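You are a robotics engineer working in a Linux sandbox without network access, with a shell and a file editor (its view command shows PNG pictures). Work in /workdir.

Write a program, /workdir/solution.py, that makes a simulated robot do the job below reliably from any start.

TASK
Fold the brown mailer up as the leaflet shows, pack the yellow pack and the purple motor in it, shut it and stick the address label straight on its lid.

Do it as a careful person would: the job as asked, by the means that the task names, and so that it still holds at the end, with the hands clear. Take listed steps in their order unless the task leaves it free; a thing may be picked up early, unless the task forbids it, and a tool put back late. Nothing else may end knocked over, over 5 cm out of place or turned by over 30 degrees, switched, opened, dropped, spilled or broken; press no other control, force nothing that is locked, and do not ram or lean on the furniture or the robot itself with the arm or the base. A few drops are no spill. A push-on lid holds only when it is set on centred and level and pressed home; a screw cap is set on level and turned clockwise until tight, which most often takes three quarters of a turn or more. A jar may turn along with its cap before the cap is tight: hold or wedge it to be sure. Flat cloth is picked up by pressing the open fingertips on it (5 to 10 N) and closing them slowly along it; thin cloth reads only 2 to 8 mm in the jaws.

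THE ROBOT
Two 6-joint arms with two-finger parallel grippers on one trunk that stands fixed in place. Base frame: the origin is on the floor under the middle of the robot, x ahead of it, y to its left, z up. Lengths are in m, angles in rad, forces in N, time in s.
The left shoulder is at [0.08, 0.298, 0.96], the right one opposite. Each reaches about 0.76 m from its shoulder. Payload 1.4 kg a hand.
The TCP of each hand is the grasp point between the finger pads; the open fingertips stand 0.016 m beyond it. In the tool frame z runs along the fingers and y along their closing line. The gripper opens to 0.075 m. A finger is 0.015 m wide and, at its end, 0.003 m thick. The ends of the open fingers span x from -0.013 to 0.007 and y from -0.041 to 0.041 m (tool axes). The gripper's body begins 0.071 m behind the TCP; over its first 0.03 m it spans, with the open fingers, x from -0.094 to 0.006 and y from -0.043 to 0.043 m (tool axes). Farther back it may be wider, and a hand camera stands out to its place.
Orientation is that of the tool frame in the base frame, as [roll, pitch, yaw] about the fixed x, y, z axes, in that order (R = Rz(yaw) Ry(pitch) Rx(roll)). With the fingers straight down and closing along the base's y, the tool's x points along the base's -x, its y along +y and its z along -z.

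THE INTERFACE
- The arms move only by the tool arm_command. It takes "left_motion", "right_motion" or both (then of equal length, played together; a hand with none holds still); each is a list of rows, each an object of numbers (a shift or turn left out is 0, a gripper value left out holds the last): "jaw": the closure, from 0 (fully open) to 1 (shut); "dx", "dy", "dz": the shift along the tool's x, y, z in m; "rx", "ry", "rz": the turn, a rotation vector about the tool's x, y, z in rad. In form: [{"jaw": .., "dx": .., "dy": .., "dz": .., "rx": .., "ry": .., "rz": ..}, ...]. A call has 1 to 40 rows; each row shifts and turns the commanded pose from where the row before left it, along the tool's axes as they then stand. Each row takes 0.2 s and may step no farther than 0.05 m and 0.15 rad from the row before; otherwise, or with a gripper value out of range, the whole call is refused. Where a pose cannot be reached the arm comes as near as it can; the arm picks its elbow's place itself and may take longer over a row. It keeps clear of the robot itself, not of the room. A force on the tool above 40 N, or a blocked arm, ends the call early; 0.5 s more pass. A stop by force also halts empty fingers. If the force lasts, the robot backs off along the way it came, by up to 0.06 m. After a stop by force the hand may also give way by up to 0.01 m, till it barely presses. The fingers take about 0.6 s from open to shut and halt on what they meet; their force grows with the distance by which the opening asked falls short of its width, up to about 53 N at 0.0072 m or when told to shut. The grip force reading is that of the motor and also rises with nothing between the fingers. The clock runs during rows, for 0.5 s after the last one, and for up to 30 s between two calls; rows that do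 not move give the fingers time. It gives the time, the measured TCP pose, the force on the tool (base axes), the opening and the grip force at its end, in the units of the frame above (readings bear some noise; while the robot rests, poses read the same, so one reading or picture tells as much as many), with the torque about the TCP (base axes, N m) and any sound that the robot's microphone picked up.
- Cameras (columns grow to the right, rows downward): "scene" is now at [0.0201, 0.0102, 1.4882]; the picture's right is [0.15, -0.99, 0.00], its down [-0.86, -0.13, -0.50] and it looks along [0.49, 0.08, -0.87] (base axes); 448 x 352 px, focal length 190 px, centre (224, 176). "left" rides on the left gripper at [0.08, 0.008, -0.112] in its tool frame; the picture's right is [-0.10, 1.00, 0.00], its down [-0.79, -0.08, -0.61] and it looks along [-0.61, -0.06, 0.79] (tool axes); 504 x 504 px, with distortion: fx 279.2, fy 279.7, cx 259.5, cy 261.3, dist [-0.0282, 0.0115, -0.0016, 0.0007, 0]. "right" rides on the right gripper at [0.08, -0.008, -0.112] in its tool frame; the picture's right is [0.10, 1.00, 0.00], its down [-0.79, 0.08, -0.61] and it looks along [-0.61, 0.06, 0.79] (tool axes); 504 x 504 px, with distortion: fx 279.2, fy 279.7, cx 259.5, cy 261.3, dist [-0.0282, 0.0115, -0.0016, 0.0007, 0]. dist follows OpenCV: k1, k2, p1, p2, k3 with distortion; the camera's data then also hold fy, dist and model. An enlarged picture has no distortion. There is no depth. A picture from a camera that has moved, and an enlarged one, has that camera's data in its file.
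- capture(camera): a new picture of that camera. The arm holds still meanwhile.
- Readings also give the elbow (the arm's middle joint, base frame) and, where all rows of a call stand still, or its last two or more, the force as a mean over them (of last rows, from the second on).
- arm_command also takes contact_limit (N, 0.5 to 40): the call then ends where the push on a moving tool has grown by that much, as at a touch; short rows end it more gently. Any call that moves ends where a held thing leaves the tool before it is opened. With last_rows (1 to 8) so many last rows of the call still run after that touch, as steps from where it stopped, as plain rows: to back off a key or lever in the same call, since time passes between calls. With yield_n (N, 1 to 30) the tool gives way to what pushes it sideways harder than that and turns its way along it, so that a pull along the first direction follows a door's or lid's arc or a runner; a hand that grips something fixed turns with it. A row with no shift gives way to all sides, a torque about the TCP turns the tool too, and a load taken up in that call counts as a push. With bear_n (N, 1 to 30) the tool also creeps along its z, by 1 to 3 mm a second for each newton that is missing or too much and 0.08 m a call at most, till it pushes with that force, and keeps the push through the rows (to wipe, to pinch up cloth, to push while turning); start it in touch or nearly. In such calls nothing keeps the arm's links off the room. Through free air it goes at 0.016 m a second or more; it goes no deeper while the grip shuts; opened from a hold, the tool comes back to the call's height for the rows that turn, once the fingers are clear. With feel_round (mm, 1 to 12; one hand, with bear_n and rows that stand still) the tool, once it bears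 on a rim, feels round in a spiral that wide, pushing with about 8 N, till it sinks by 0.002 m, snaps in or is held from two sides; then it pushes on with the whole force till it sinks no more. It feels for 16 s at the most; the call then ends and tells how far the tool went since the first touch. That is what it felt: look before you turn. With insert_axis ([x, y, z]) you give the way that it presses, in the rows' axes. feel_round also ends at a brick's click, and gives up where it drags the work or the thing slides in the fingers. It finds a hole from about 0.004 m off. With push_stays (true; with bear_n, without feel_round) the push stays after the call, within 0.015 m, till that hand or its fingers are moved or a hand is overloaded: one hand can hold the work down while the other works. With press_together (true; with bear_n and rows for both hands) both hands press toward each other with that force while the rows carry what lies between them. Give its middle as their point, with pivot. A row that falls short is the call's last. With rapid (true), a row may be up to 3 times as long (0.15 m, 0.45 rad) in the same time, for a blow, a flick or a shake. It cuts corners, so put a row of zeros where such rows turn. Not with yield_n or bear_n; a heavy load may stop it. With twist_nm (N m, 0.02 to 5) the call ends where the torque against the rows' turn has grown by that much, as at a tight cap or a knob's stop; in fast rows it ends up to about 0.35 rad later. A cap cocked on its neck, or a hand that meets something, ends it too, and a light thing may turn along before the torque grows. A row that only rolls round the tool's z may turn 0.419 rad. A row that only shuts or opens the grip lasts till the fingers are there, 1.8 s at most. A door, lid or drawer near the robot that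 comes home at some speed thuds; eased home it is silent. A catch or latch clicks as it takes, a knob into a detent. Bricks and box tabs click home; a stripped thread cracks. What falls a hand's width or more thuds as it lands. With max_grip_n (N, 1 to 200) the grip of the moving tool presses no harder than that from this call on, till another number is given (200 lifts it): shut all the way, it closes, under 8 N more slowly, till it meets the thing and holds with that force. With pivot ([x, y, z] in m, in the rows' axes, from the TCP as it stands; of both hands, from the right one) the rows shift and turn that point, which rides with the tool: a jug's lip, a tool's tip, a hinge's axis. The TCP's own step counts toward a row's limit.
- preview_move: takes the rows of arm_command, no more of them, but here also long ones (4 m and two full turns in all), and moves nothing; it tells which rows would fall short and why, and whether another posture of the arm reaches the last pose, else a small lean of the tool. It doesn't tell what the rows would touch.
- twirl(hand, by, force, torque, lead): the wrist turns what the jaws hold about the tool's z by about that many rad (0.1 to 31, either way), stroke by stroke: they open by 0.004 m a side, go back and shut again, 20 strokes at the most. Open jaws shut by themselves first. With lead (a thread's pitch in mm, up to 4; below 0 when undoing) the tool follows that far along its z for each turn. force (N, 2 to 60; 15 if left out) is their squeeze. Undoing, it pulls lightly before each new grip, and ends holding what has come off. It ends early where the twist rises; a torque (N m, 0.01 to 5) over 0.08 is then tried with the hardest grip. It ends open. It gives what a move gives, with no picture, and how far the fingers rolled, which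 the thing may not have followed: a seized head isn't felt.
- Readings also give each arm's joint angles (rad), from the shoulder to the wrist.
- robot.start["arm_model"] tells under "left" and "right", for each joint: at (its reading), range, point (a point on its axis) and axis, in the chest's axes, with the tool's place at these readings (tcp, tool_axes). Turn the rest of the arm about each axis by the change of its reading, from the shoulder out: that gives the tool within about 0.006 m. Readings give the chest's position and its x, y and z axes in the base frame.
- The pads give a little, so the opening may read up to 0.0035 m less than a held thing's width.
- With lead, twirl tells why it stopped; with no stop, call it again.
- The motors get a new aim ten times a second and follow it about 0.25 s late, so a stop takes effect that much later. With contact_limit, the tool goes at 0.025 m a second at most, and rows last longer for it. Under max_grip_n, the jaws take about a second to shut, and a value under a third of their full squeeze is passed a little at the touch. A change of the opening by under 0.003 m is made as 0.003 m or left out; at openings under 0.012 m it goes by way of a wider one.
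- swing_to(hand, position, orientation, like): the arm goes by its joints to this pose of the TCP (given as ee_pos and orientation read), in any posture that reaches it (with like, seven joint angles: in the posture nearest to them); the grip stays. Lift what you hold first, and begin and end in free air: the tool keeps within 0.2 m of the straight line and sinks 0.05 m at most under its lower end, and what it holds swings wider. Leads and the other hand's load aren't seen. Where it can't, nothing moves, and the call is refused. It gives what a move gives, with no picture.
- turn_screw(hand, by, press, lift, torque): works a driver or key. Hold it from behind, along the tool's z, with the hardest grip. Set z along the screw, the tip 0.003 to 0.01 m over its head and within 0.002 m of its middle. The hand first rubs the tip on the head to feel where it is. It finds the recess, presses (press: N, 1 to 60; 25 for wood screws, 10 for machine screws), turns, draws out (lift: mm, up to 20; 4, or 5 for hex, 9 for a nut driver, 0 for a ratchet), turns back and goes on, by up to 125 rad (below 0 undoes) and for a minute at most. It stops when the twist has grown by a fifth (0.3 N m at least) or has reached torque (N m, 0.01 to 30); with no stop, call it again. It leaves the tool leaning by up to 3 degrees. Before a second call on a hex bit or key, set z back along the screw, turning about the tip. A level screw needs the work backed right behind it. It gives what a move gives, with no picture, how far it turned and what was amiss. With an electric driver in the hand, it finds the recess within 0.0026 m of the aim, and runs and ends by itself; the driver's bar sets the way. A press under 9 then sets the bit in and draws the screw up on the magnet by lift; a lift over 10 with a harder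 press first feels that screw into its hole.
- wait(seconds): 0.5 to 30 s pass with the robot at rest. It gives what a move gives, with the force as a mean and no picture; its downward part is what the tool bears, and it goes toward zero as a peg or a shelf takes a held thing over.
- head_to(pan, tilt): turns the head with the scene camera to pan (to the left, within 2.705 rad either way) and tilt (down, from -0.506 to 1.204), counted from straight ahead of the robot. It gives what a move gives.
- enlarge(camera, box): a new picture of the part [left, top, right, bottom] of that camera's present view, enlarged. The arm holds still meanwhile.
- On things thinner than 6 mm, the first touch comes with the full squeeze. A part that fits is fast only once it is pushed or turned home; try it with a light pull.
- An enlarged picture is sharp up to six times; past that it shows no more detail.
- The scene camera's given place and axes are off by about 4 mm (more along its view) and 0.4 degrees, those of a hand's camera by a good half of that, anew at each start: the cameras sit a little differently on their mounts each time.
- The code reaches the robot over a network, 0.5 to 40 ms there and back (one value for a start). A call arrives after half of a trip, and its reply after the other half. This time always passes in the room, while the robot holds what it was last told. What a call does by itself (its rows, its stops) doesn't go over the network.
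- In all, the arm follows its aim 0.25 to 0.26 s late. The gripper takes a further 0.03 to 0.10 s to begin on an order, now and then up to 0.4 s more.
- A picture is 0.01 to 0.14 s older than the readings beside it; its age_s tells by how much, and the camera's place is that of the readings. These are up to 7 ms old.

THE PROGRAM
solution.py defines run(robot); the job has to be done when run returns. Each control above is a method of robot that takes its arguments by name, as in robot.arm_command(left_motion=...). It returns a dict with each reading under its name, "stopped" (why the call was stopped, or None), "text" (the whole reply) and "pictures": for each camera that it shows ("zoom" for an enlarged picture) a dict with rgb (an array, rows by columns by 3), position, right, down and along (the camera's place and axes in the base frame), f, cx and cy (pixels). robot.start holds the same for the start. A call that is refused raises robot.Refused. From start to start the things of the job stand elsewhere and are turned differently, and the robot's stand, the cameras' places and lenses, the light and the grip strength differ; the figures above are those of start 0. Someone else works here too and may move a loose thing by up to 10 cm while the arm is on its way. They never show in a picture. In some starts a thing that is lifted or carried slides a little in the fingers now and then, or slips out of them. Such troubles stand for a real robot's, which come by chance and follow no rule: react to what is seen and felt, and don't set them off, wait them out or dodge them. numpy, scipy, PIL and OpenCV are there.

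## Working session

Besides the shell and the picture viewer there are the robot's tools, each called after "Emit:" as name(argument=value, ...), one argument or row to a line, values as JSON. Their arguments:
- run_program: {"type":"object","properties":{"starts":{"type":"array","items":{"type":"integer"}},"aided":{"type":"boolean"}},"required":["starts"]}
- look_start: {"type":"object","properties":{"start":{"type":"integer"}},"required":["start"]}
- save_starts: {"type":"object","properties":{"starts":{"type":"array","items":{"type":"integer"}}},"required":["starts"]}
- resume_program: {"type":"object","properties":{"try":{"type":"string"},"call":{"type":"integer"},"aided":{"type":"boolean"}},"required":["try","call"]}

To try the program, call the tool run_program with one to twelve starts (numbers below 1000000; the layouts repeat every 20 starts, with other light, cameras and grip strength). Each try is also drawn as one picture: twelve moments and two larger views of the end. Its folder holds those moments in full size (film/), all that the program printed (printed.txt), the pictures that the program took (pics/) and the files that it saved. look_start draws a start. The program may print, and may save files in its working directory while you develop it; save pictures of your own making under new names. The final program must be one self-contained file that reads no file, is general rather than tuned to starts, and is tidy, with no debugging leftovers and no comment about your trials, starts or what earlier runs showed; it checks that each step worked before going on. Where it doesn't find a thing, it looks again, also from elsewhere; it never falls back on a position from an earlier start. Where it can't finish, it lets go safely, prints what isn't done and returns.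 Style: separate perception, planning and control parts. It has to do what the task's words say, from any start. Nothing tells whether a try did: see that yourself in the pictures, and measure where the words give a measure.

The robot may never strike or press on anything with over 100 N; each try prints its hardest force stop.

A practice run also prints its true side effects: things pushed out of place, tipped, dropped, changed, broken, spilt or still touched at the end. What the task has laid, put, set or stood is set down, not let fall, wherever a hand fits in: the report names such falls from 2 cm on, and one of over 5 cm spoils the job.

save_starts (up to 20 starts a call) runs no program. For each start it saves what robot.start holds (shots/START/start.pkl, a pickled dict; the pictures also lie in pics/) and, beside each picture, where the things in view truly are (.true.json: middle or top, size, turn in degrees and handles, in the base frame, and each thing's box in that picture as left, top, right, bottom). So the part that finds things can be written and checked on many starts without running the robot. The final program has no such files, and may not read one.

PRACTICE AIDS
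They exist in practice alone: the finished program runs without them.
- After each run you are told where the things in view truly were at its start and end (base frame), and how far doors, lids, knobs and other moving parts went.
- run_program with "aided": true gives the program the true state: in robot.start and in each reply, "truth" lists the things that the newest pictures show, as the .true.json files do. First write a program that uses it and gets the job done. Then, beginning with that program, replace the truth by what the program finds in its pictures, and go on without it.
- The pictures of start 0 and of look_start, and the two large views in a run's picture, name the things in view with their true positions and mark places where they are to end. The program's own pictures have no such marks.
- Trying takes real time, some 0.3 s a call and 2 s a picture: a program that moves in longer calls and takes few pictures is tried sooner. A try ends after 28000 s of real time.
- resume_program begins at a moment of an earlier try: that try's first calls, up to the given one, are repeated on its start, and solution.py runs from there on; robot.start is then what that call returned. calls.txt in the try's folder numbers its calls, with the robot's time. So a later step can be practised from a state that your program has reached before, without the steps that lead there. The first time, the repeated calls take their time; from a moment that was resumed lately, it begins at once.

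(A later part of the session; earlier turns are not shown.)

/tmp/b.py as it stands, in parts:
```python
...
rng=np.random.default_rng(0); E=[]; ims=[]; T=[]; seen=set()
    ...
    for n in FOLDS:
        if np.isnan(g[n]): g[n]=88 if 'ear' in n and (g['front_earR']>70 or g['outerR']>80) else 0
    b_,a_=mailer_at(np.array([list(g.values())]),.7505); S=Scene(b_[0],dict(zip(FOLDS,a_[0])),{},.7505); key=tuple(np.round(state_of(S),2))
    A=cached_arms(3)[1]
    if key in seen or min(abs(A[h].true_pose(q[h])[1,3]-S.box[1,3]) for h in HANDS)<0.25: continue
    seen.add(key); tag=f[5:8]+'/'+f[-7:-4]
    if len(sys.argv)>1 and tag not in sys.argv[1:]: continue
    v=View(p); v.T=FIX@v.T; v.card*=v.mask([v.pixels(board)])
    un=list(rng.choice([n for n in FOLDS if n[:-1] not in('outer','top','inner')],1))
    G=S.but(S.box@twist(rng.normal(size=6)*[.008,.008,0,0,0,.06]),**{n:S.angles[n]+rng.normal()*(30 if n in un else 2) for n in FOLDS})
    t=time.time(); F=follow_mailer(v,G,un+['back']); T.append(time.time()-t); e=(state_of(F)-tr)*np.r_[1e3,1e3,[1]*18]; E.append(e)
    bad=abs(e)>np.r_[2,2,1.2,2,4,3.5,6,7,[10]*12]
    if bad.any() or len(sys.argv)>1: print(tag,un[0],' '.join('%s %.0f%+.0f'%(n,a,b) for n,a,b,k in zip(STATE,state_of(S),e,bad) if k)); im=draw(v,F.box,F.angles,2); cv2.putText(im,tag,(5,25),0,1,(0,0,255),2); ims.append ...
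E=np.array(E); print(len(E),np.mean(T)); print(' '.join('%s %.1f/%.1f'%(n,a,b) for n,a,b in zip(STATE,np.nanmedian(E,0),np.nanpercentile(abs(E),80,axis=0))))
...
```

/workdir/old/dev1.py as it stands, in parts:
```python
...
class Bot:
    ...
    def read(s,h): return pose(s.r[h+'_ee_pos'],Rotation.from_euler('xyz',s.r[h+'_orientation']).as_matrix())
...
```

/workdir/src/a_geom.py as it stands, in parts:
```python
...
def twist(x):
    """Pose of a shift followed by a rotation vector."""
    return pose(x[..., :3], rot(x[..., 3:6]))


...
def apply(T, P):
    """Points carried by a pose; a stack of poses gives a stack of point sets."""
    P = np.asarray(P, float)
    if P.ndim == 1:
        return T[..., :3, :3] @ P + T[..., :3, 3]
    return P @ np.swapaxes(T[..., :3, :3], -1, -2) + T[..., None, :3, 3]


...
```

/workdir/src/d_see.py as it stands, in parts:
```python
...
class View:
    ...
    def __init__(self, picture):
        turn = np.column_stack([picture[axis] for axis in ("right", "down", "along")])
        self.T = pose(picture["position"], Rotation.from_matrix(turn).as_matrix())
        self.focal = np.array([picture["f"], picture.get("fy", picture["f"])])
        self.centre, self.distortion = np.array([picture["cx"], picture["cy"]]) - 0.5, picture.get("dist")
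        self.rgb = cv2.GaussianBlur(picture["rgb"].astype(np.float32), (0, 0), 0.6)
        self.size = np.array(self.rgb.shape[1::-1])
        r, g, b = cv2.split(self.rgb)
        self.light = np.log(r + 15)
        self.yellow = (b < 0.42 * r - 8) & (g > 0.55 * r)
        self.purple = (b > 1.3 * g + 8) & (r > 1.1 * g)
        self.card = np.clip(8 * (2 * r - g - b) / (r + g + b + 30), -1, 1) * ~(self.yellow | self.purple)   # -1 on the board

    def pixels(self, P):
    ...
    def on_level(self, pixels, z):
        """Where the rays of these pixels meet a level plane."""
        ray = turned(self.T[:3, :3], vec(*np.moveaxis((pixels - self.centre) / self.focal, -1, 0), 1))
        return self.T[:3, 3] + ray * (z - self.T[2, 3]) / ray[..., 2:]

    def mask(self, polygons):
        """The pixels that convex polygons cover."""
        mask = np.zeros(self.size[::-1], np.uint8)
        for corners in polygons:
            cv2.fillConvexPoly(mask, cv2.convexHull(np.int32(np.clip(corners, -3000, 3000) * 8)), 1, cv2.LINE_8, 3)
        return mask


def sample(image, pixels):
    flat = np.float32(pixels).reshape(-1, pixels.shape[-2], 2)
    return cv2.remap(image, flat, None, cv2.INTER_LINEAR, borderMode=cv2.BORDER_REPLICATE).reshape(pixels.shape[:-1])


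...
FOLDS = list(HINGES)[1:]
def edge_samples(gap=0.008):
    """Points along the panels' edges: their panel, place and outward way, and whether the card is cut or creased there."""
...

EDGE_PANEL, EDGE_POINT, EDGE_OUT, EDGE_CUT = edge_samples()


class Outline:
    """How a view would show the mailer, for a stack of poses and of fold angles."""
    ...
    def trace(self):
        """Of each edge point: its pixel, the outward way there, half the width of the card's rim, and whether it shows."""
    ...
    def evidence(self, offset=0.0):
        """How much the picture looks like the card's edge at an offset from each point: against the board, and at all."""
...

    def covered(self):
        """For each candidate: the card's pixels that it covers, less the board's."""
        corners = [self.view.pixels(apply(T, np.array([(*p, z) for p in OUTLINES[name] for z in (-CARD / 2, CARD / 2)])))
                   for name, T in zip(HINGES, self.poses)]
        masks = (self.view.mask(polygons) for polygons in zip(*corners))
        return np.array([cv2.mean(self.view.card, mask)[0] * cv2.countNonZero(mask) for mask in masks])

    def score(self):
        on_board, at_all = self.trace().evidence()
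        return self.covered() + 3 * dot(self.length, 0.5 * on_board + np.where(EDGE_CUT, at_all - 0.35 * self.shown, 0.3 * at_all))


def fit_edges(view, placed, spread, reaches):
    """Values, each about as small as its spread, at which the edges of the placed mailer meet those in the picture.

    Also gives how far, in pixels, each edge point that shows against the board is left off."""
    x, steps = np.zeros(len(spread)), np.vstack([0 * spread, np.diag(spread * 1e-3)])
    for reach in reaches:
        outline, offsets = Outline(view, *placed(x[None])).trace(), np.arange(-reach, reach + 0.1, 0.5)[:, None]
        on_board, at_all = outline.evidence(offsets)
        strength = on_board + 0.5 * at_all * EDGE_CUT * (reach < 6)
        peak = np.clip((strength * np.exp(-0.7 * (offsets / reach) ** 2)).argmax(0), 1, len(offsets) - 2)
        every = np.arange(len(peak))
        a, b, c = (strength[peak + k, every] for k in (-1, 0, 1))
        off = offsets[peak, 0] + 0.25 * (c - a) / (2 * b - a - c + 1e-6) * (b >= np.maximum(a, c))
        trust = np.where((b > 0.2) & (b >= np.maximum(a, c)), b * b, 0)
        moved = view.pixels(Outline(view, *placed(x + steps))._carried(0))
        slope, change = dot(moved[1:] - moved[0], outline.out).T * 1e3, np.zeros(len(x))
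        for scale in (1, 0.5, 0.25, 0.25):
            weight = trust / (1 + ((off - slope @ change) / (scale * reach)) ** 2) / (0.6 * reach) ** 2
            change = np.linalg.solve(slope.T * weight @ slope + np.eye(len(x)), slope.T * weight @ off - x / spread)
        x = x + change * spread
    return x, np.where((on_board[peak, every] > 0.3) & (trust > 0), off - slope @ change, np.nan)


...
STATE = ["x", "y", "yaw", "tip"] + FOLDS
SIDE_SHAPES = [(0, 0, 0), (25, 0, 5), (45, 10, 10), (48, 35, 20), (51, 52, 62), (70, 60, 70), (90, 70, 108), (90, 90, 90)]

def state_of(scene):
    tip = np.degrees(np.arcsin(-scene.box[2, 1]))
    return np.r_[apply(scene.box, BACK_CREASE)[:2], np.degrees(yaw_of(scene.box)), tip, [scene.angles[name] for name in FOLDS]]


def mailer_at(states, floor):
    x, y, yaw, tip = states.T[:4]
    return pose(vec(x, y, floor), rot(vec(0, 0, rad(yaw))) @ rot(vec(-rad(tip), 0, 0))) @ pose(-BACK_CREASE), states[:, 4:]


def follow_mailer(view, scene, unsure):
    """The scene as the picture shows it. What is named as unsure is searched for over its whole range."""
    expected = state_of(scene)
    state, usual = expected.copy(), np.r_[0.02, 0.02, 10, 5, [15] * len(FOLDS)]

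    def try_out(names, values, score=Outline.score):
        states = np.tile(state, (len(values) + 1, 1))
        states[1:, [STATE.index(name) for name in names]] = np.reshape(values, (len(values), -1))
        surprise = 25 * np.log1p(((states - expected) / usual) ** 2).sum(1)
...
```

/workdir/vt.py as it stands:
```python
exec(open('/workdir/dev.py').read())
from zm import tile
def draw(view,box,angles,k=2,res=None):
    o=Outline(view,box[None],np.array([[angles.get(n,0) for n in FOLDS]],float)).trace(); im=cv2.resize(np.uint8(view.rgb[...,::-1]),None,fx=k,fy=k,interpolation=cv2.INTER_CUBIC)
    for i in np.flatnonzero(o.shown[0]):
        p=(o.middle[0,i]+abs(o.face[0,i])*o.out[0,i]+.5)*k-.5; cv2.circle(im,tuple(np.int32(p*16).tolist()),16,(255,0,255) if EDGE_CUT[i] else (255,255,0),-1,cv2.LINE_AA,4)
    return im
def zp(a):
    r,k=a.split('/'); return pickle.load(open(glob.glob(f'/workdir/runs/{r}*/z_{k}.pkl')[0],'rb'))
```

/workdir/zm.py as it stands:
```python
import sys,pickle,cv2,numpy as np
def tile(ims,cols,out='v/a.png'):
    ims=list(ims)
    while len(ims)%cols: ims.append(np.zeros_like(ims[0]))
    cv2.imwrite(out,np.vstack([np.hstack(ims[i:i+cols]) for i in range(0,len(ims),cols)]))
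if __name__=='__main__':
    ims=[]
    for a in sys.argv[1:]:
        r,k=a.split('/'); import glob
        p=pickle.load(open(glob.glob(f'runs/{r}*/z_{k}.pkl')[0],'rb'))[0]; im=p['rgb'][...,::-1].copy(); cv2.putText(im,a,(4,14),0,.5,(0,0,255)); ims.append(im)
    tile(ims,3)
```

View /workdir/v/a.png

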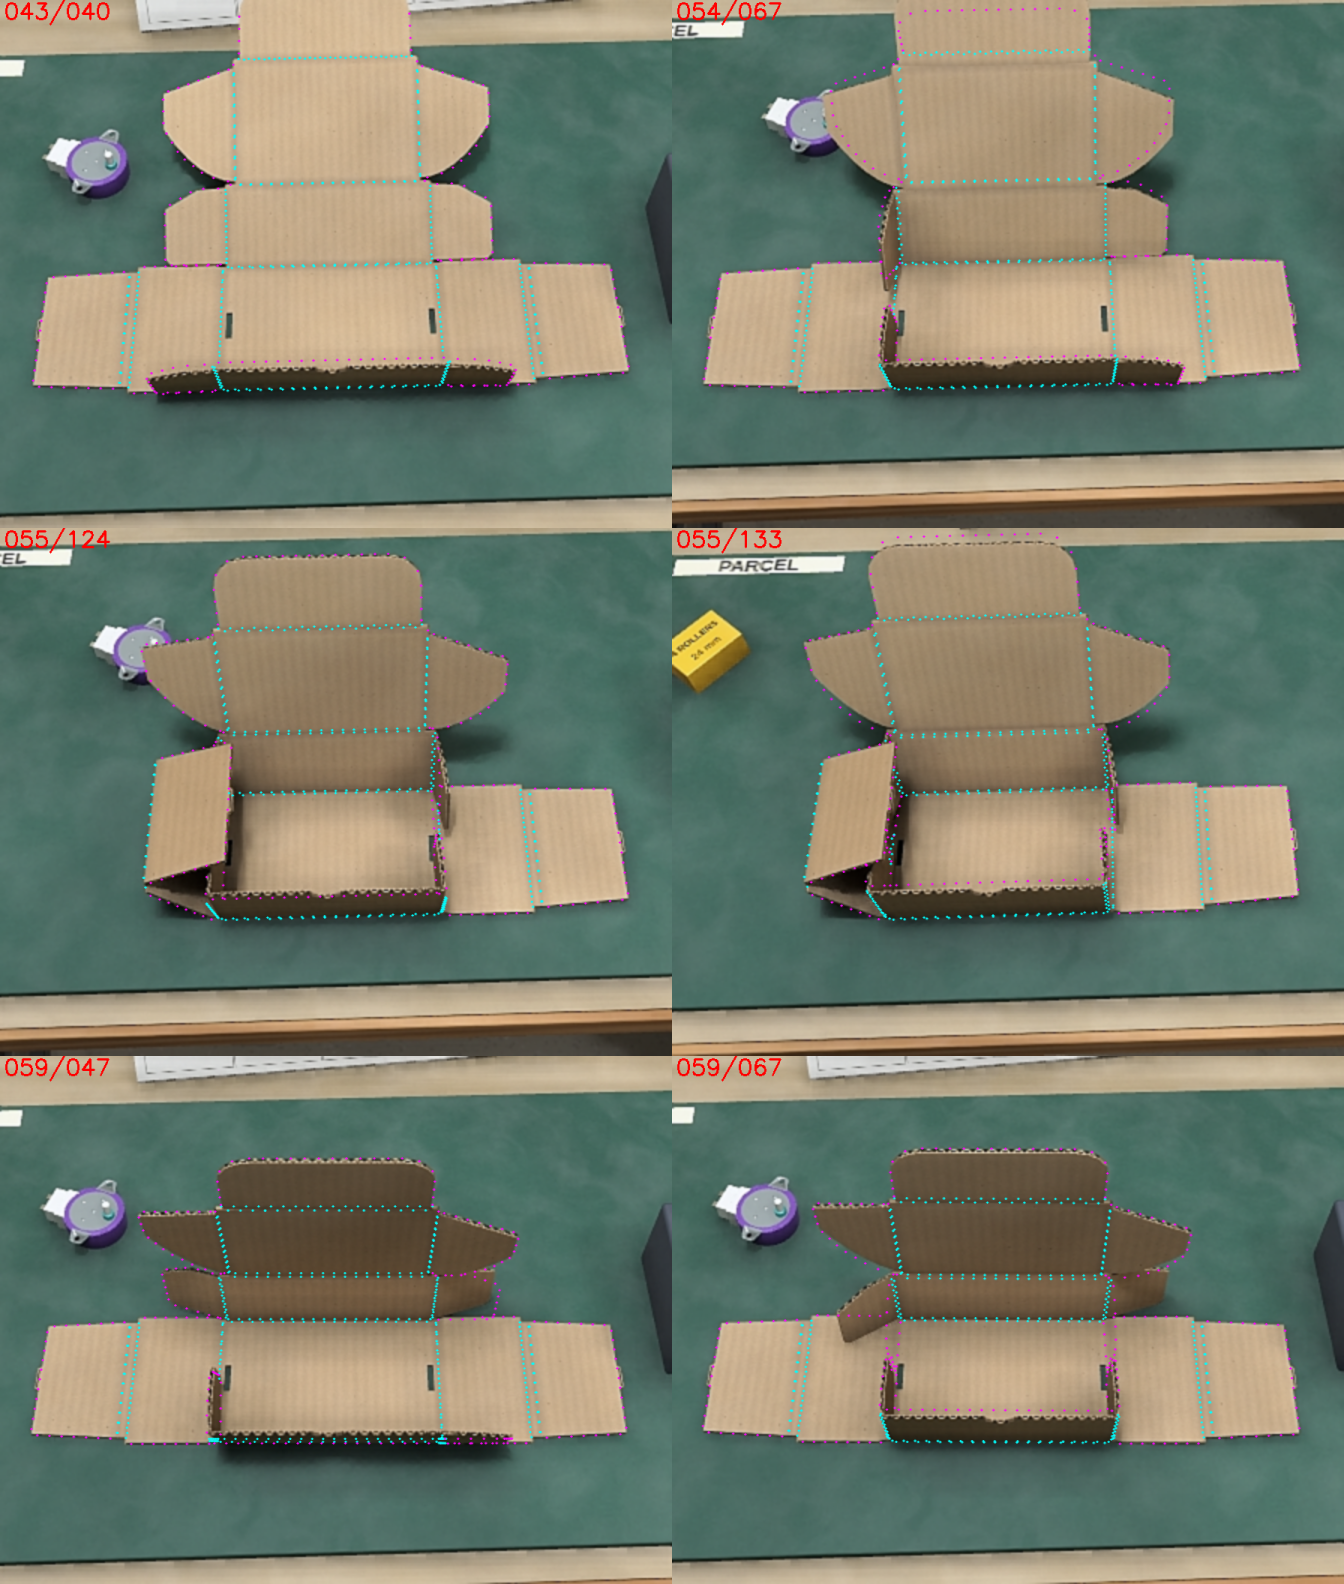

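```bash
cd /workdir && python3 - <<'E'
s=open('/workdir/src/d_see.py').read()
s=s[:s.index('def follow_mailer')]+'''def follow_mailer(view, scene, doubt):
    """The scene as the picture shows it. The doubt tells, for each part of the state, how far off it may well be."""
    expected, doubt = state_of(scene), np.array([doubt[name] for name in STATE])
    loose = [name for name, d in zip(STATE, doubt) if d > 2]

    def merit(states, score=Outline.score):
        return score(Outline(view, *mailer_at(states, scene.floor))) - 25 * np.log1p(((states - expected) / doubt) ** 2).sum(1)

    def best(state, names, values, score=Outline.score):
        states = np.tile(state, (len(values) + 1, 1))
        states[1:, [STATE.index(name) for name in names]] = np.reshape(values, (len(values), -1))
        return states[np.argmax(merit(states, score))]

    def placed(state, size):
        for k in 2 * (0, 1, 2):
            state = best(state, [STATE[k]], state[k] + np.arange(-7, 8) * size * (0.02, 0.02, 7)[k], Outline.covered)
        return state

    def folded(state):
        if "tip" in loose:
            state = best(state, ("tip", "back"), [(tip, back) for back in range(0, 61, 3) for tip in (0, back)])
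        for name in sorted(set(loose) & set(FOLDS), key=STATE.index):
            if "outer" in name:
                state = best(state, [part + name[-1] for part in SIDE_PARTS], SIDE_SHAPES)
            near = state[STATE.index(name)] + np.arange(-20, 21, 4)
            state = best(state, [name], near if name[:-1] in SIDE_PARTS else np.arange(-20, 125, 3 if name in ("back", "lid") else 5))
        return state

    def refined(state, reaches=(5, 3, 2)):
        spread = np.minimum(doubt, np.r_[0.005, 0.005, 3, 3, [4] * len(FOLDS)])
        return state + fit_edges(view, lambda x: mailer_at(state + x, scene.floor), spread, reaches)[0]

    found = [refined(state) for state in (expected, placed(expected, 0.2), placed(placed(expected, 1), 0.2))]
    state = found[np.argmax(merit(np.array(found)))]
    for _ in range(2):
        state = folded(state)
        found += [refined(state), refined(placed(state, 0.15))]
        state = found[-2 + np.argmax(merit(np.array(found[-2:])))]
    box, angles = mailer_at(refined(found[np.argmax(merit(np.array(found)))], (3, 2))[None], scene.floor)
    return scene.but(box[0], **dict(zip(FOLDS, angles[0])))
'''
s=s.replace('SIDE_SHAPES = ','SIDE_PARTS = ("outer", "top", "inner")\nSIDE_SHAPES = ')
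open('/workdir/src/d_see.py','w').write(s)
s=open('/tmp/b.py').read()
a=s.index("    un=list"); b=s.index("T.append(time")
s=s[:a]+"""    D=dict(x=.02,y=.02,yaw=10,tip=.01,**dict.fromkeys(FOLDS,10.)); D['lid']=D['tuck']=.3
    if S.angles['lid']>20: D['lid']=30
    if S.angles['tuck']>20: D['tuck']=10
    for t in 'LR':
        if S.angles['outer'+t]>85: D.update({n:.3 for n in('front','back','front_ear'+t,'back_ear'+t)})
    un=list(rng.choice([n for n in FOLDS if n[:-1] not in SIDE_PARTS and D[n]>1],1)); D[un[0]]=30
    G=S.but(S.box@twist(rng.normal(size=6)*[.008,.008,0,0,0,.06]*rng.choice([1,1,6])),**{n:S.angles[n]+rng.normal()*(25 if n in un else D[n]/5) for n in FOLDS})
    t=time.time(); F=follow_mailer(v,G,D); """+s[b:]
s=s.replace("E.append(e)","E.append(np.where([D[n]!=.3 for n in STATE],e,np.nan))")
open('/tmp/b.py','w').write(s)
E
python3 /tmp/b.py;  sed -i 's/self.light = np.log(r + 15)/self.light = np.log(cv2.morphologyEx(r, cv2.MORPH_OPEN, np.ones((3, 3))) + 15)/' src/d_see.py; python3 /tmp/b.py
```

```text
045/016 front x 0+2 tip 22-3 back 23-4
046/022 front_earL x 0-2
047/025 wingR back_earL 0+14 back_earR 0+10
047/043 back_earR x 0+22 yaw -91+6 front 81-39 back 68+14 front_earL -1+22 front_earR -1+11 back_earR 0+41 outerR 0-20 wingR 0+22
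048/085 front_earL x 0-2 y -0+3 yaw -85-4 front 81+39 front_earL 91-11 back_earL 83+16 outerL -0-11 front_earR -1+21 outerR 0+23
053/087 back_earL x 0+57 y 0-10 yaw -89-28 front 81-80 back 70+15 front_earL 91-111 outerL 1+60 topL 0+23 innerL -0+20 front_earR 90-35 outerR 1+13 wingR 40-39
055/124 back x 0+3 yaw -90-2 front 81-18 front_earL 90-70 innerL 68+18 wingL -14+11 wingR 6-11
058/139 front_earL front_earL 90-20
059/030 front_earL front 84-19
060/091 front front 84-18
060/101 front_earL front 84-19
060/111 front front 85-20
060/140 back front 85-20
066/149 back_earR x 0+20 yaw -93-12 outerL 90+12 wingL 0+75 front_earR 93-99 outerR 0+12
066/184 front_earL front_earL 88-20
066/204 front_earL front_earL 88+27
066/216 wingL front_earL 88+22
066/281 wingL lid 46+18 wingL 100-15 topR 82+10 wingR 101-16
068/149 front_earR front_earR 93-96
069/279 wingR y 0+2 wingR 100-20
070/281 lid x 0+23 y 0+7 lid 77+38 topR 90+16
070/285 wingR x 0+9 yaw -86+4
070/291 lid x 0-27 y 0+64 yaw -86+50 lid 77+19
071/281 tuck x 0+64 y 0+9 lid 77-11 tuck 101-31 topR 90+13
071/306 lid x 0+65 y 0+5 lid 77-11 wingL 100-15
071/325 lid y 0-3
071/327 lid x 0-2 y 0+3 lid 93-59 wingL 97-12 topR 90+11 wingR 96-17
103 1.1657596097409146
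x -0.0/0.6 y 0.1/0.8 yaw -0.0/0.4 tip -0.0/0.0 front -1.4/1.8 back 0.3/0.8 lid 4.4/26.3 tuck -1.1/3.2 front_earL 0.5/6.0 back_earL 0.2/2.0 outerL -0.1/0.7 topL -0.2/2.2 innerL -0.1/2.4 wingL -0.4/3.0 front_earR 0.3/1.8 back_earR 0.9/1.8 outerR -0.0/0.9 topR -0.1/2.5 innerR 0.3/2.0 wingR -0.8/2.9
045/016 front x 0+2 tip 22-3 back 23-4
046/022 front_earL x 0-2
047/025 wingR back_earL 0+14 back_earR 0+10
047/043 back_earR x 0+22 yaw -91+6 front 81-35 back 68+14 front_earL -1+17 front_earR -1+11 back_earR 0+35 outerR 0+57 topR -0+36 innerR -0+30 wingR 0+23
048/085 front_earL x 0-4 yaw -85-3 front 81+39 front_earL 91-11 back_earL 83+17 front_earR -1+21 outerR 0+29
051/098 front_earL front_earL 91-25
053/087 back_earL x 0+65 y 0-8 yaw -89-32 front 81-87 back 70+16 front_earL 91+14 outerL 1+57 topL 0+11 innerL -0+62 front_earR 90-34 outerR 1+16 wingR 40-49
055/124 back x 0+3 yaw -90-3 front 81-18 front_earL 90-70 topL 37+26 wingL -14+11 wingR 6-11
058/139 front_earL front_earL 90-25
059/030 front_earL front 84-19
060/091 front front 84-18
060/101 front_earL front 84-19
060/140 back front 85-20
066/149 back_earR x 0+20 yaw -93-10 outerL 90+20 wingL 0+80 front_earR 93-101
066/184 front_earL front_earL 88-23
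066/192 front_earL front_earL 88-18
066/204 front_earL front_earL 88+26
066/281 wingL lid 46+18 wingL 100-14 innerR 97+13 wingR 101-16
068/149 front_earR front_earR 93-96
069/279 wingR y 0+3 wingR 100-20
070/281 lid x 0+25 y 0+7 lid 77+40 topR 90+16
070/285 wingR x 0+9 yaw -86+4
070/291 lid x 0-27 y 0+64 yaw -86+50 lid 77+19
071/281 tuck x 0+64 y 0+8 lid 77-11 tuck 101-36 topR 90+12 wingR 97-17
071/306 lid x 0+64 y 0+8 lid 77-11 topR 90+16 wingR 96-16
071/325 lid y 0-3
071/327 lid y 0+3 lid 93-59 wingL 97-13 topR 90+11 wingR 96-16
103 1.2972159339386282
x -0.0/0.6 y 0.1/0.7 yaw -0.0/0.4 tip -0.0/0.0 front -1.3/1.7 back 0.3/0.6 lid 3.1/27.4 tuck -0.8/2.4 front_earL 0.5/6.4 back_earL 0.4/1.9 outerL -0.1/0.8 topL -0.1/2.1 innerL -0.1/1.9 wingL -0.4/2.8 front_earR 0.2/1.6 back_earR 0.5/1.9 outerR -0.1/1.0 topR -0.2/2.9 innerR 0.3/2.3 wingR -0.9/3.3
```

```bash
cd /workdir && python3 - <<'E'
s=open('/tmp/b.py').read()
s=s.replace("    if len(sys.argv)>1 and tag","    rng=np.random.default_rng(int(tag.replace('/','')))\n    if len(sys.argv)>1 and tag")
s=s.replace("print(tag,un[0],","sc=lambda S:Outline(v,*mailer_at(state_of(S)[None],.7505)).score()[0]; print(tag,un[0],'%.0f'%(sc(F)-sc(S)),")
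open('/tmp/b.py','w').write(s)
E
python3 /tmp/b.py 060/091 066/204 070/281 071/281 071/325 071/327
```

```text
060/091 front 1552 front 84-18
066/204 back_earL 95 
070/281 lid -205 x 0+64 y 0+8 lid 77-40 tuck 100-55 outerL 90+12 topL 95+19 wingL -18+128 topR 90+17
071/281 tuck 1340 x 0+64 y 0+9 lid 77-10 topR 90+17 wingR 97-17
071/325 tuck 281 wingR 96-18
071/327 lid 2228 y 0-3 lid 93-29 wingR 96-20
6 1.4183875719706218
x 0.1/63.6 y 0.7/8.3 yaw 0.2/0.3 tip -0.0/0.0 front -18.2/18.2 back 0.0/0.0 lid -19.9/33.6 tuck -3.1/34.7 front_earL -4.6/5.3 back_earL nan/nan outerL 0.2/3.0 topL 1.7/4.2 innerL 0.4/2.6 wingL -0.2/0.6 front_earR 0.5/0.5 back_earR nan/nan outerR 0.5/3.2 topR 5.6/17.2 innerR 0.7/2.5 wingR -9.0/17.8/tmp/b.py:28: RuntimeWarning: All-NaN slice encountered
  E=np.array(E); print(len(E),np.mean(T)); print(' '.join('%s %.1f/%.1f'%(n,a,b) for n,a,b in zip(STATE,np.nanmedian(E,0),np.nanpercentile(abs(E),80,axis=0))))
numpy/lib/_nanfunctions_impl.py:1617: RuntimeWarning: All-NaN slice encountered
  return fnb._ureduce(a,
```

View /workdir/v/a.png

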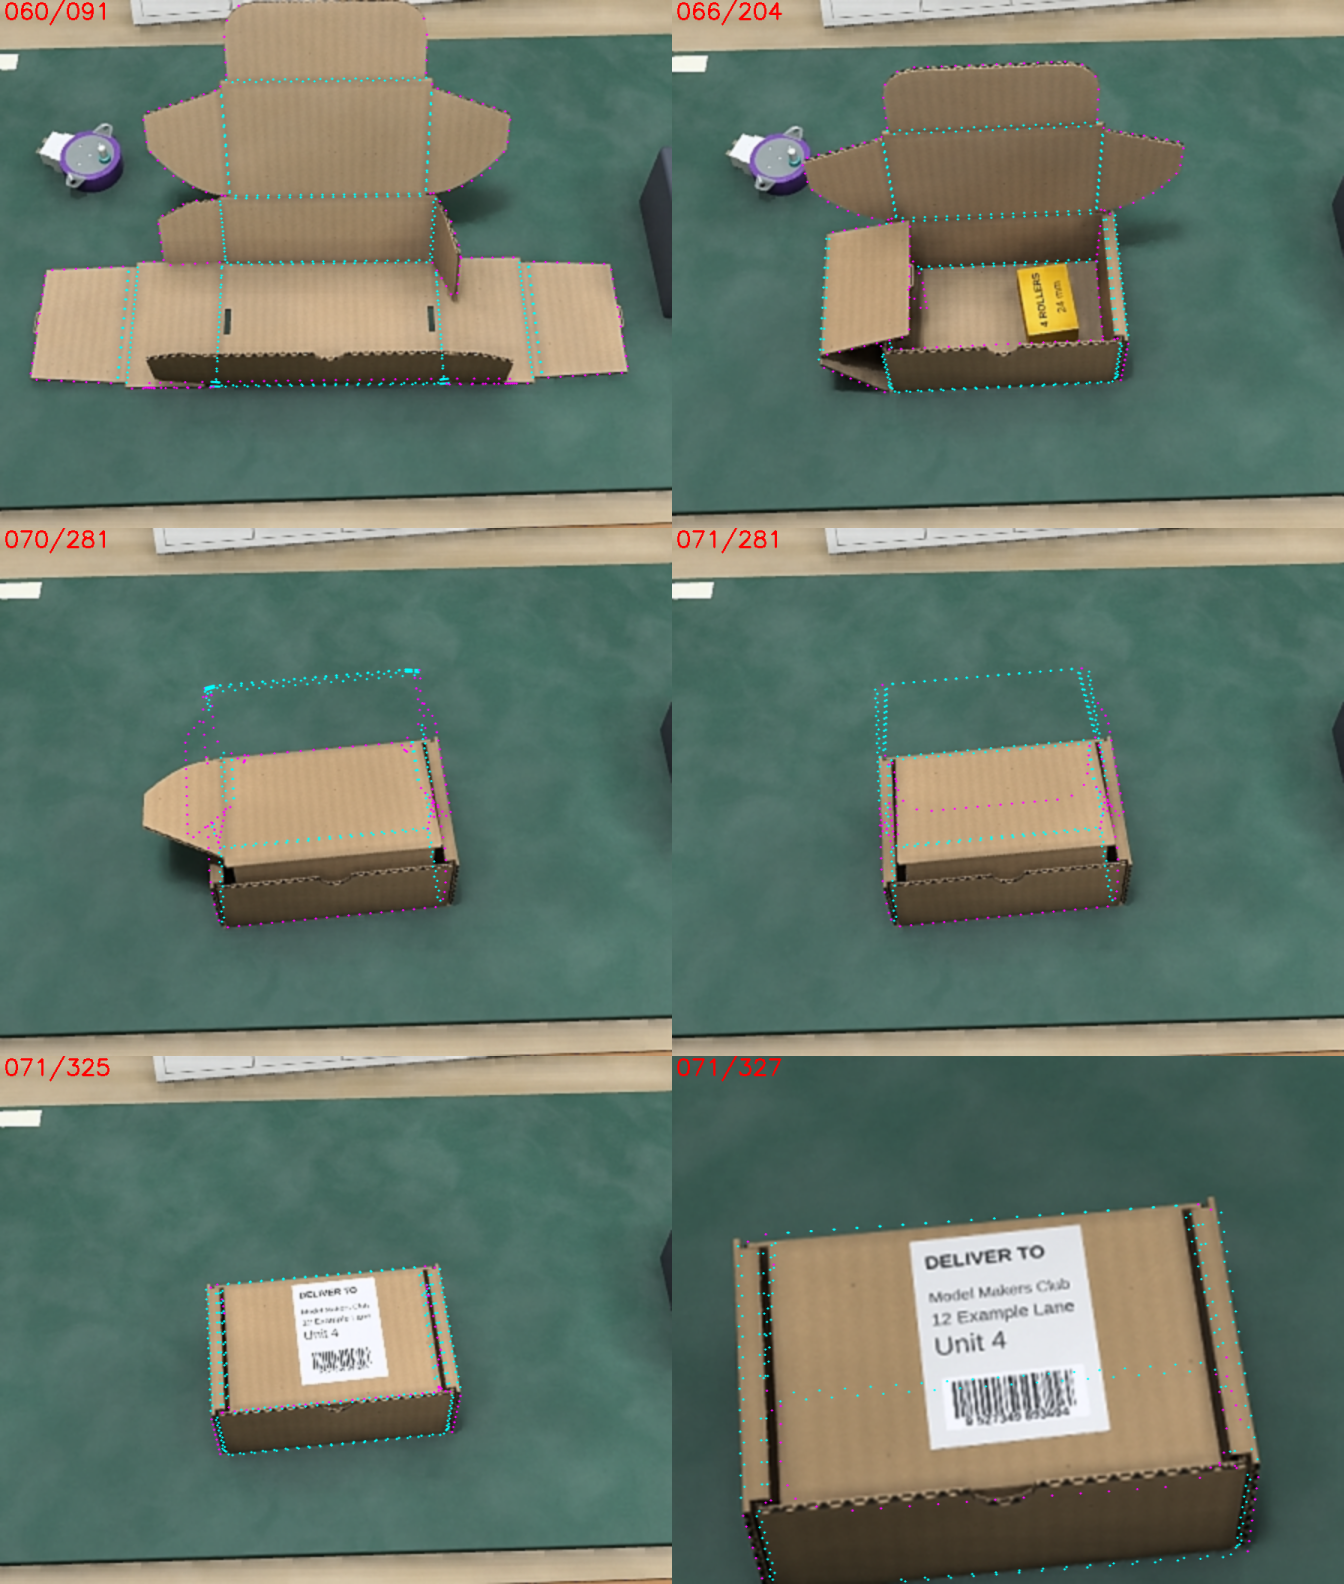

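```bash
cd /workdir && python3 - <<'E'
s=open('/workdir/src/d_see.py').read()
a=s.index("    def covered(self):"); b=s.index("def fit_edges")
s=s[:a]+'''    def covered(self):
        """For each candidate: the card that it covers, less the board, and how well its panels part light from shade."""
        view, found = self.view, []
        corners = [apply(T, PANEL_CORNERS[name]) for name, T in zip(HINGES, self.poses)]
        depth = np.array([np.linalg.norm(P.mean(1) - view.T[:3, 3], axis=1) for P in corners]).T
        card, light = (cv2.resize(image, None, fx=0.5, fy=0.5, interpolation=cv2.INTER_AREA) for image in (view.card, view.light))
        on_card = np.flatnonzero(card > 0.5)
        light = light.take(on_card) - light.take(on_card).mean()
        for polygons, order in zip(zip(*[view.pixels(P) / 2 - 0.25 for P in corners]), np.argsort(-depth)):
            drawn = paint(card.shape, [polygons[k] for k in order])
            panel = drawn.take(on_card)
            found.append(cv2.mean(card, drawn)[0] * cv2.countNonZero(drawn) + (np.bincount(panel, light) ** 2 / (np.bincount(panel) + 20)).sum())
        return 4 * np.array(found)

    def score(self):
        """Adds the edges that each candidate meets; those that fall on one another count as one."""
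        on_board, at_all = self.trace().evidence()
        weight, crowd = self.length * self.shown * np.where(EDGE_CUT, 1, 0.3), []
        for cells, w in zip(np.int32(np.clip(self.middle, 0, self.view.size - 1) / 2), weight):
            image = np.zeros(self.view.size // 2, np.float32)
            np.add.at(image, tuple(cells.T), w.astype(np.float32))
            crowd.append(cv2.GaussianBlur(image, (7, 7), 1.5)[tuple(cells.T)] * 1.8)
        return self.covered() + 4 * dot(weight / np.maximum(crowd, 1), 0.5 * on_board + at_all - 0.35 * EDGE_CUT)


'''+s[b:]
a=s.index("    def mask(self"); b=s.index("def sample")
s=s[:a].rstrip()+'''


def paint(shape, polygons):
    """An image in which convex polygons are filled with their numbers, from one on."""
    image = np.zeros(shape, np.uint8)
    for number, corners in enumerate(polygons, 1):
        cv2.fillConvexPoly(image, cv2.convexHull(np.int32(corners * 8)), number, cv2.LINE_8, 3)
    return image


'''+s[b:]
s=s.replace("EDGE_PANEL, EDGE_POINT, EDGE_OUT, EDGE_CUT = edge_samples()","""EDGE_PANEL, EDGE_POINT, EDGE_OUT, EDGE_CUT = edge_samples()
PANEL_CORNERS = {name: np.c_[outline, np.zeros(len(outline))] for name, outline in OUTLINES.items()}""")
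s=s.replace('''    found = [refined(state) for state in (expected, placed(expected, 0.2), placed(placed(expected, 1), 0.2))]
''','''    def centred(turns):
        """The expected shape, turned, with its middle on that of the card in the picture."""
        states = expected + np.outer(turns, np.eye(len(STATE))[2])
        middle = lambda image: view.on_level(np.argwhere(image).mean(0)[::-1], scene.floor)[:2]
        for state in states:
            for _ in range(2):
                panels = zip(HINGES, Outline(view, *mailer_at(state[None], scene.floor)).poses)
                state[:2] += middle(view.card > 0.5) - middle(paint(view.card.shape, [view.pixels(apply(T[0], PANEL_CORNERS[name])) for name, T in panels]))
        return states[np.argmax(merit(states, Outline.covered))]

    found = [refined(state) for state in (expected, placed(expected, 0.2), placed(centred(np.arange(-40, 41, 10)), 0.2))]
''')
open('/workdir/src/d_see.py','w').write(s)
s=open('/tmp/b.py').read()
s=s.replace("v.mask([v.pixels(board)])","paint(v.card.shape,[v.pixels(board)])").replace("88 if 'ear' in n and","88 if ('ear' in n or n=='front') and")
open('/tmp/b.py','w').write(s)
E
python3 /tmp/b.py
```

```text
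043/019 front_earL 555 front_earL 0+33
045/016 back_earR -534 front 46-5
046/022 front 1530 x 0-2
050/082 wingR 1149 front_earL 89+11
052/085 front_earR 1017 front_earL 89+21
055/124 wingR 1536 front_earL 90+20
055/133 back_earL 760 front_earL 90+20
058/139 back 1916 front_earL 90+25
059/030 front_earL 786 back_earL 0+11
059/119 back 1019 front_earL 88+12
064/206 wingL 996 front_earL 88+27
065/219 wingL 1128 front_earL 88+22
066/184 wingR 1649 front_earL 88+21 back_earL 88+17
066/192 back_earL 421 front_earL 88+26
066/204 back_earL 295 front_earL 88+27
066/216 wingL 344 front_earL 88+31
066/234 wingR 711 front_earL 88+17
066/252 back_earL 606 front_earL 88+11
066/266 back_earL 518 front_earL 88+12
066/281 back_earL 1357 lid 46+15 front_earL 88-13 innerR 97-12
069/279 lid 517 lid 69-15
070/281 lid 443 y 0-3 tuck 100-117/workdir/src/d_see.py:128: RuntimeWarning: Mean of empty slice.
  light = light.take(on_card) - light.take(on_card).mean()
numpy/_core/_methods.py:144: RuntimeWarning: invalid value encountered in divide
  ret = ret.dtype.type(ret / rcount)
/workdir/src/d_see.py:220: RuntimeWarning: Mean of empty slice.
  middle = lambda image: view.on_level(np.argwhere(image).mean(0)[::-1], scene.floor)[:2]
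numpy/_core/_methods.py:136: RuntimeWarning: invalid value encountered in divide
  ret = um.true_divide(
/workdir/src/d_see.py:45: RuntimeWarning: invalid value encountered in cast
  cv2.fillConvexPoly(image, cv2.convexHull(np.int32(corners * 8)), number, cv2.LINE_8, 3)
/workdir/src/d_see.py:139: RuntimeWarning: invalid value encountered in cast
  for cells, w in zip(np.int32(np.clip(self.middle, 0, self.view.size - 1) / 2), weight):
Traceback (most recent call last):
  File "/tmp/b.py", line 25, in <module>
    t=time.time(); F=follow_mailer(v,G,D); T.append(time.time()-t); e=(state_of(F)-tr)*np.r_[1e3,1e3,[1]*18]; E.append(np.where([D[n]!=.3 for n in STATE],e,np.nan))
                     ~~~~~~~~~~~~~^^^^^^^
  File "/workdir/src/d_see.py", line 228, in follow_mailer
    state = found[np.argmax(merit(np.array(found)))]
                            ~~~~~^^^^^^^^^^^^^^^^^
  File "/workdir/src/d_see.py", line 191, in merit
    return score(Outline(view, *mailer_at(states, scene.floor))) - 25 * np.log1p(((states - expected) / doubt) ** 2).sum(1)
           ~~~~~^^^^^^^^^^^^^^^^^^^^^^^^^^^^^^^^^^^^^^^^^^^^^^^^
  File "/workdir/src/d_see.py", line 141, in score
    np.add.at(image, tuple(cells.T), w.astype(np.float32))
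    ~~~~~~~~~^^^^^^^^^^^^^^^^^^^^^^^^^^^^^^^^^^^^^^^^^^^^^
IndexError: index -2147483648 is out of bounds for axis 0 with size 224
```

```bash
cd /workdir && sed -i 's/- 25 \* np.log1p/- 150 * np.log1p/; s/countNonZero(drawn) + (np.bincount/countNonZero(drawn) + 0.5 * (np.bincount/' src/d_see.py && sed -i 's/    if key in seen or/    if np.isnan(tr[0]) or "070_start3\/z_28" in f[:-5]+"x" and f[-5]!="1" or "070_start3\/z_29" in f or key in seen or/' /tmp/b.py && python3 /tmp/b.py
```

```text
043/019 front_earL 691 front_earL 0+33
045/016 back_earR -197 front 46-5
046/022 front 1690 x 0-2
060/091 front 1348 front 84-4
063/164 front_earR 583 front_earR 93+27
066/281 back_earL 823 lid 46+15
068/156 front_earR 783 front_earR 93-45
069/243 wingL 26 wingL 101+33
069/262 wingL 221 wingL 101+47
069/279 lid 446 lid 69-15
070/281 lid 270 y 0-3
071/306 wingR 57 y 0-3 wingR 96+35
071/325 tuck -254 y 0-2 lid 93-6
071/327 lid 1936 y 0-3 lid 93-59
101 1.383630636895057
x -0.1/0.5 y -0.0/0.6 yaw -0.0/0.4 tip -0.0/0.0 front -1.3/1.5 back 0.2/0.5 lid 1.7/14.9 tuck -1.7/2.5 front_earL 0.5/1.9 back_earL 0.2/2.1 outerL -0.1/0.6 topL 0.1/1.9 innerL -0.4/1.9 wingL -0.4/1.8 front_earR -0.0/1.6 back_earR 0.8/2.9 outerR 0.0/0.8 topR -0.5/1.9 innerR 0.3/1.8 wingR -0.6/2.2
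```

```bash
cd /workdir && python3 - <<'E'
exec(open('/workdir/vt.py').read())
ims=[cv2.resize(zp('071/282')[0]['rgb'][...,::-1],(641,504),interpolation=cv2.INTER_CUBIC)]
for f in ['runs/070_start3/c_289_right.pkl']: ims.append(pickle.load(open(f,'rb'))[0]['rgb'][...,::-1])
a=np.hstack(ims)
b=np.hstack([cv2.resize(pickle.load(open(f'shots/{n}/start.pkl','rb'))['pictures']['scene']['rgb'][...,::-1],(572+(n==5),450),interpolation=cv2.INTER_CUBIC) for n in (5,9)])
cv2.imwrite('v/a.png',np.vstack([a,b]))
E
```

```text
(no output)
```

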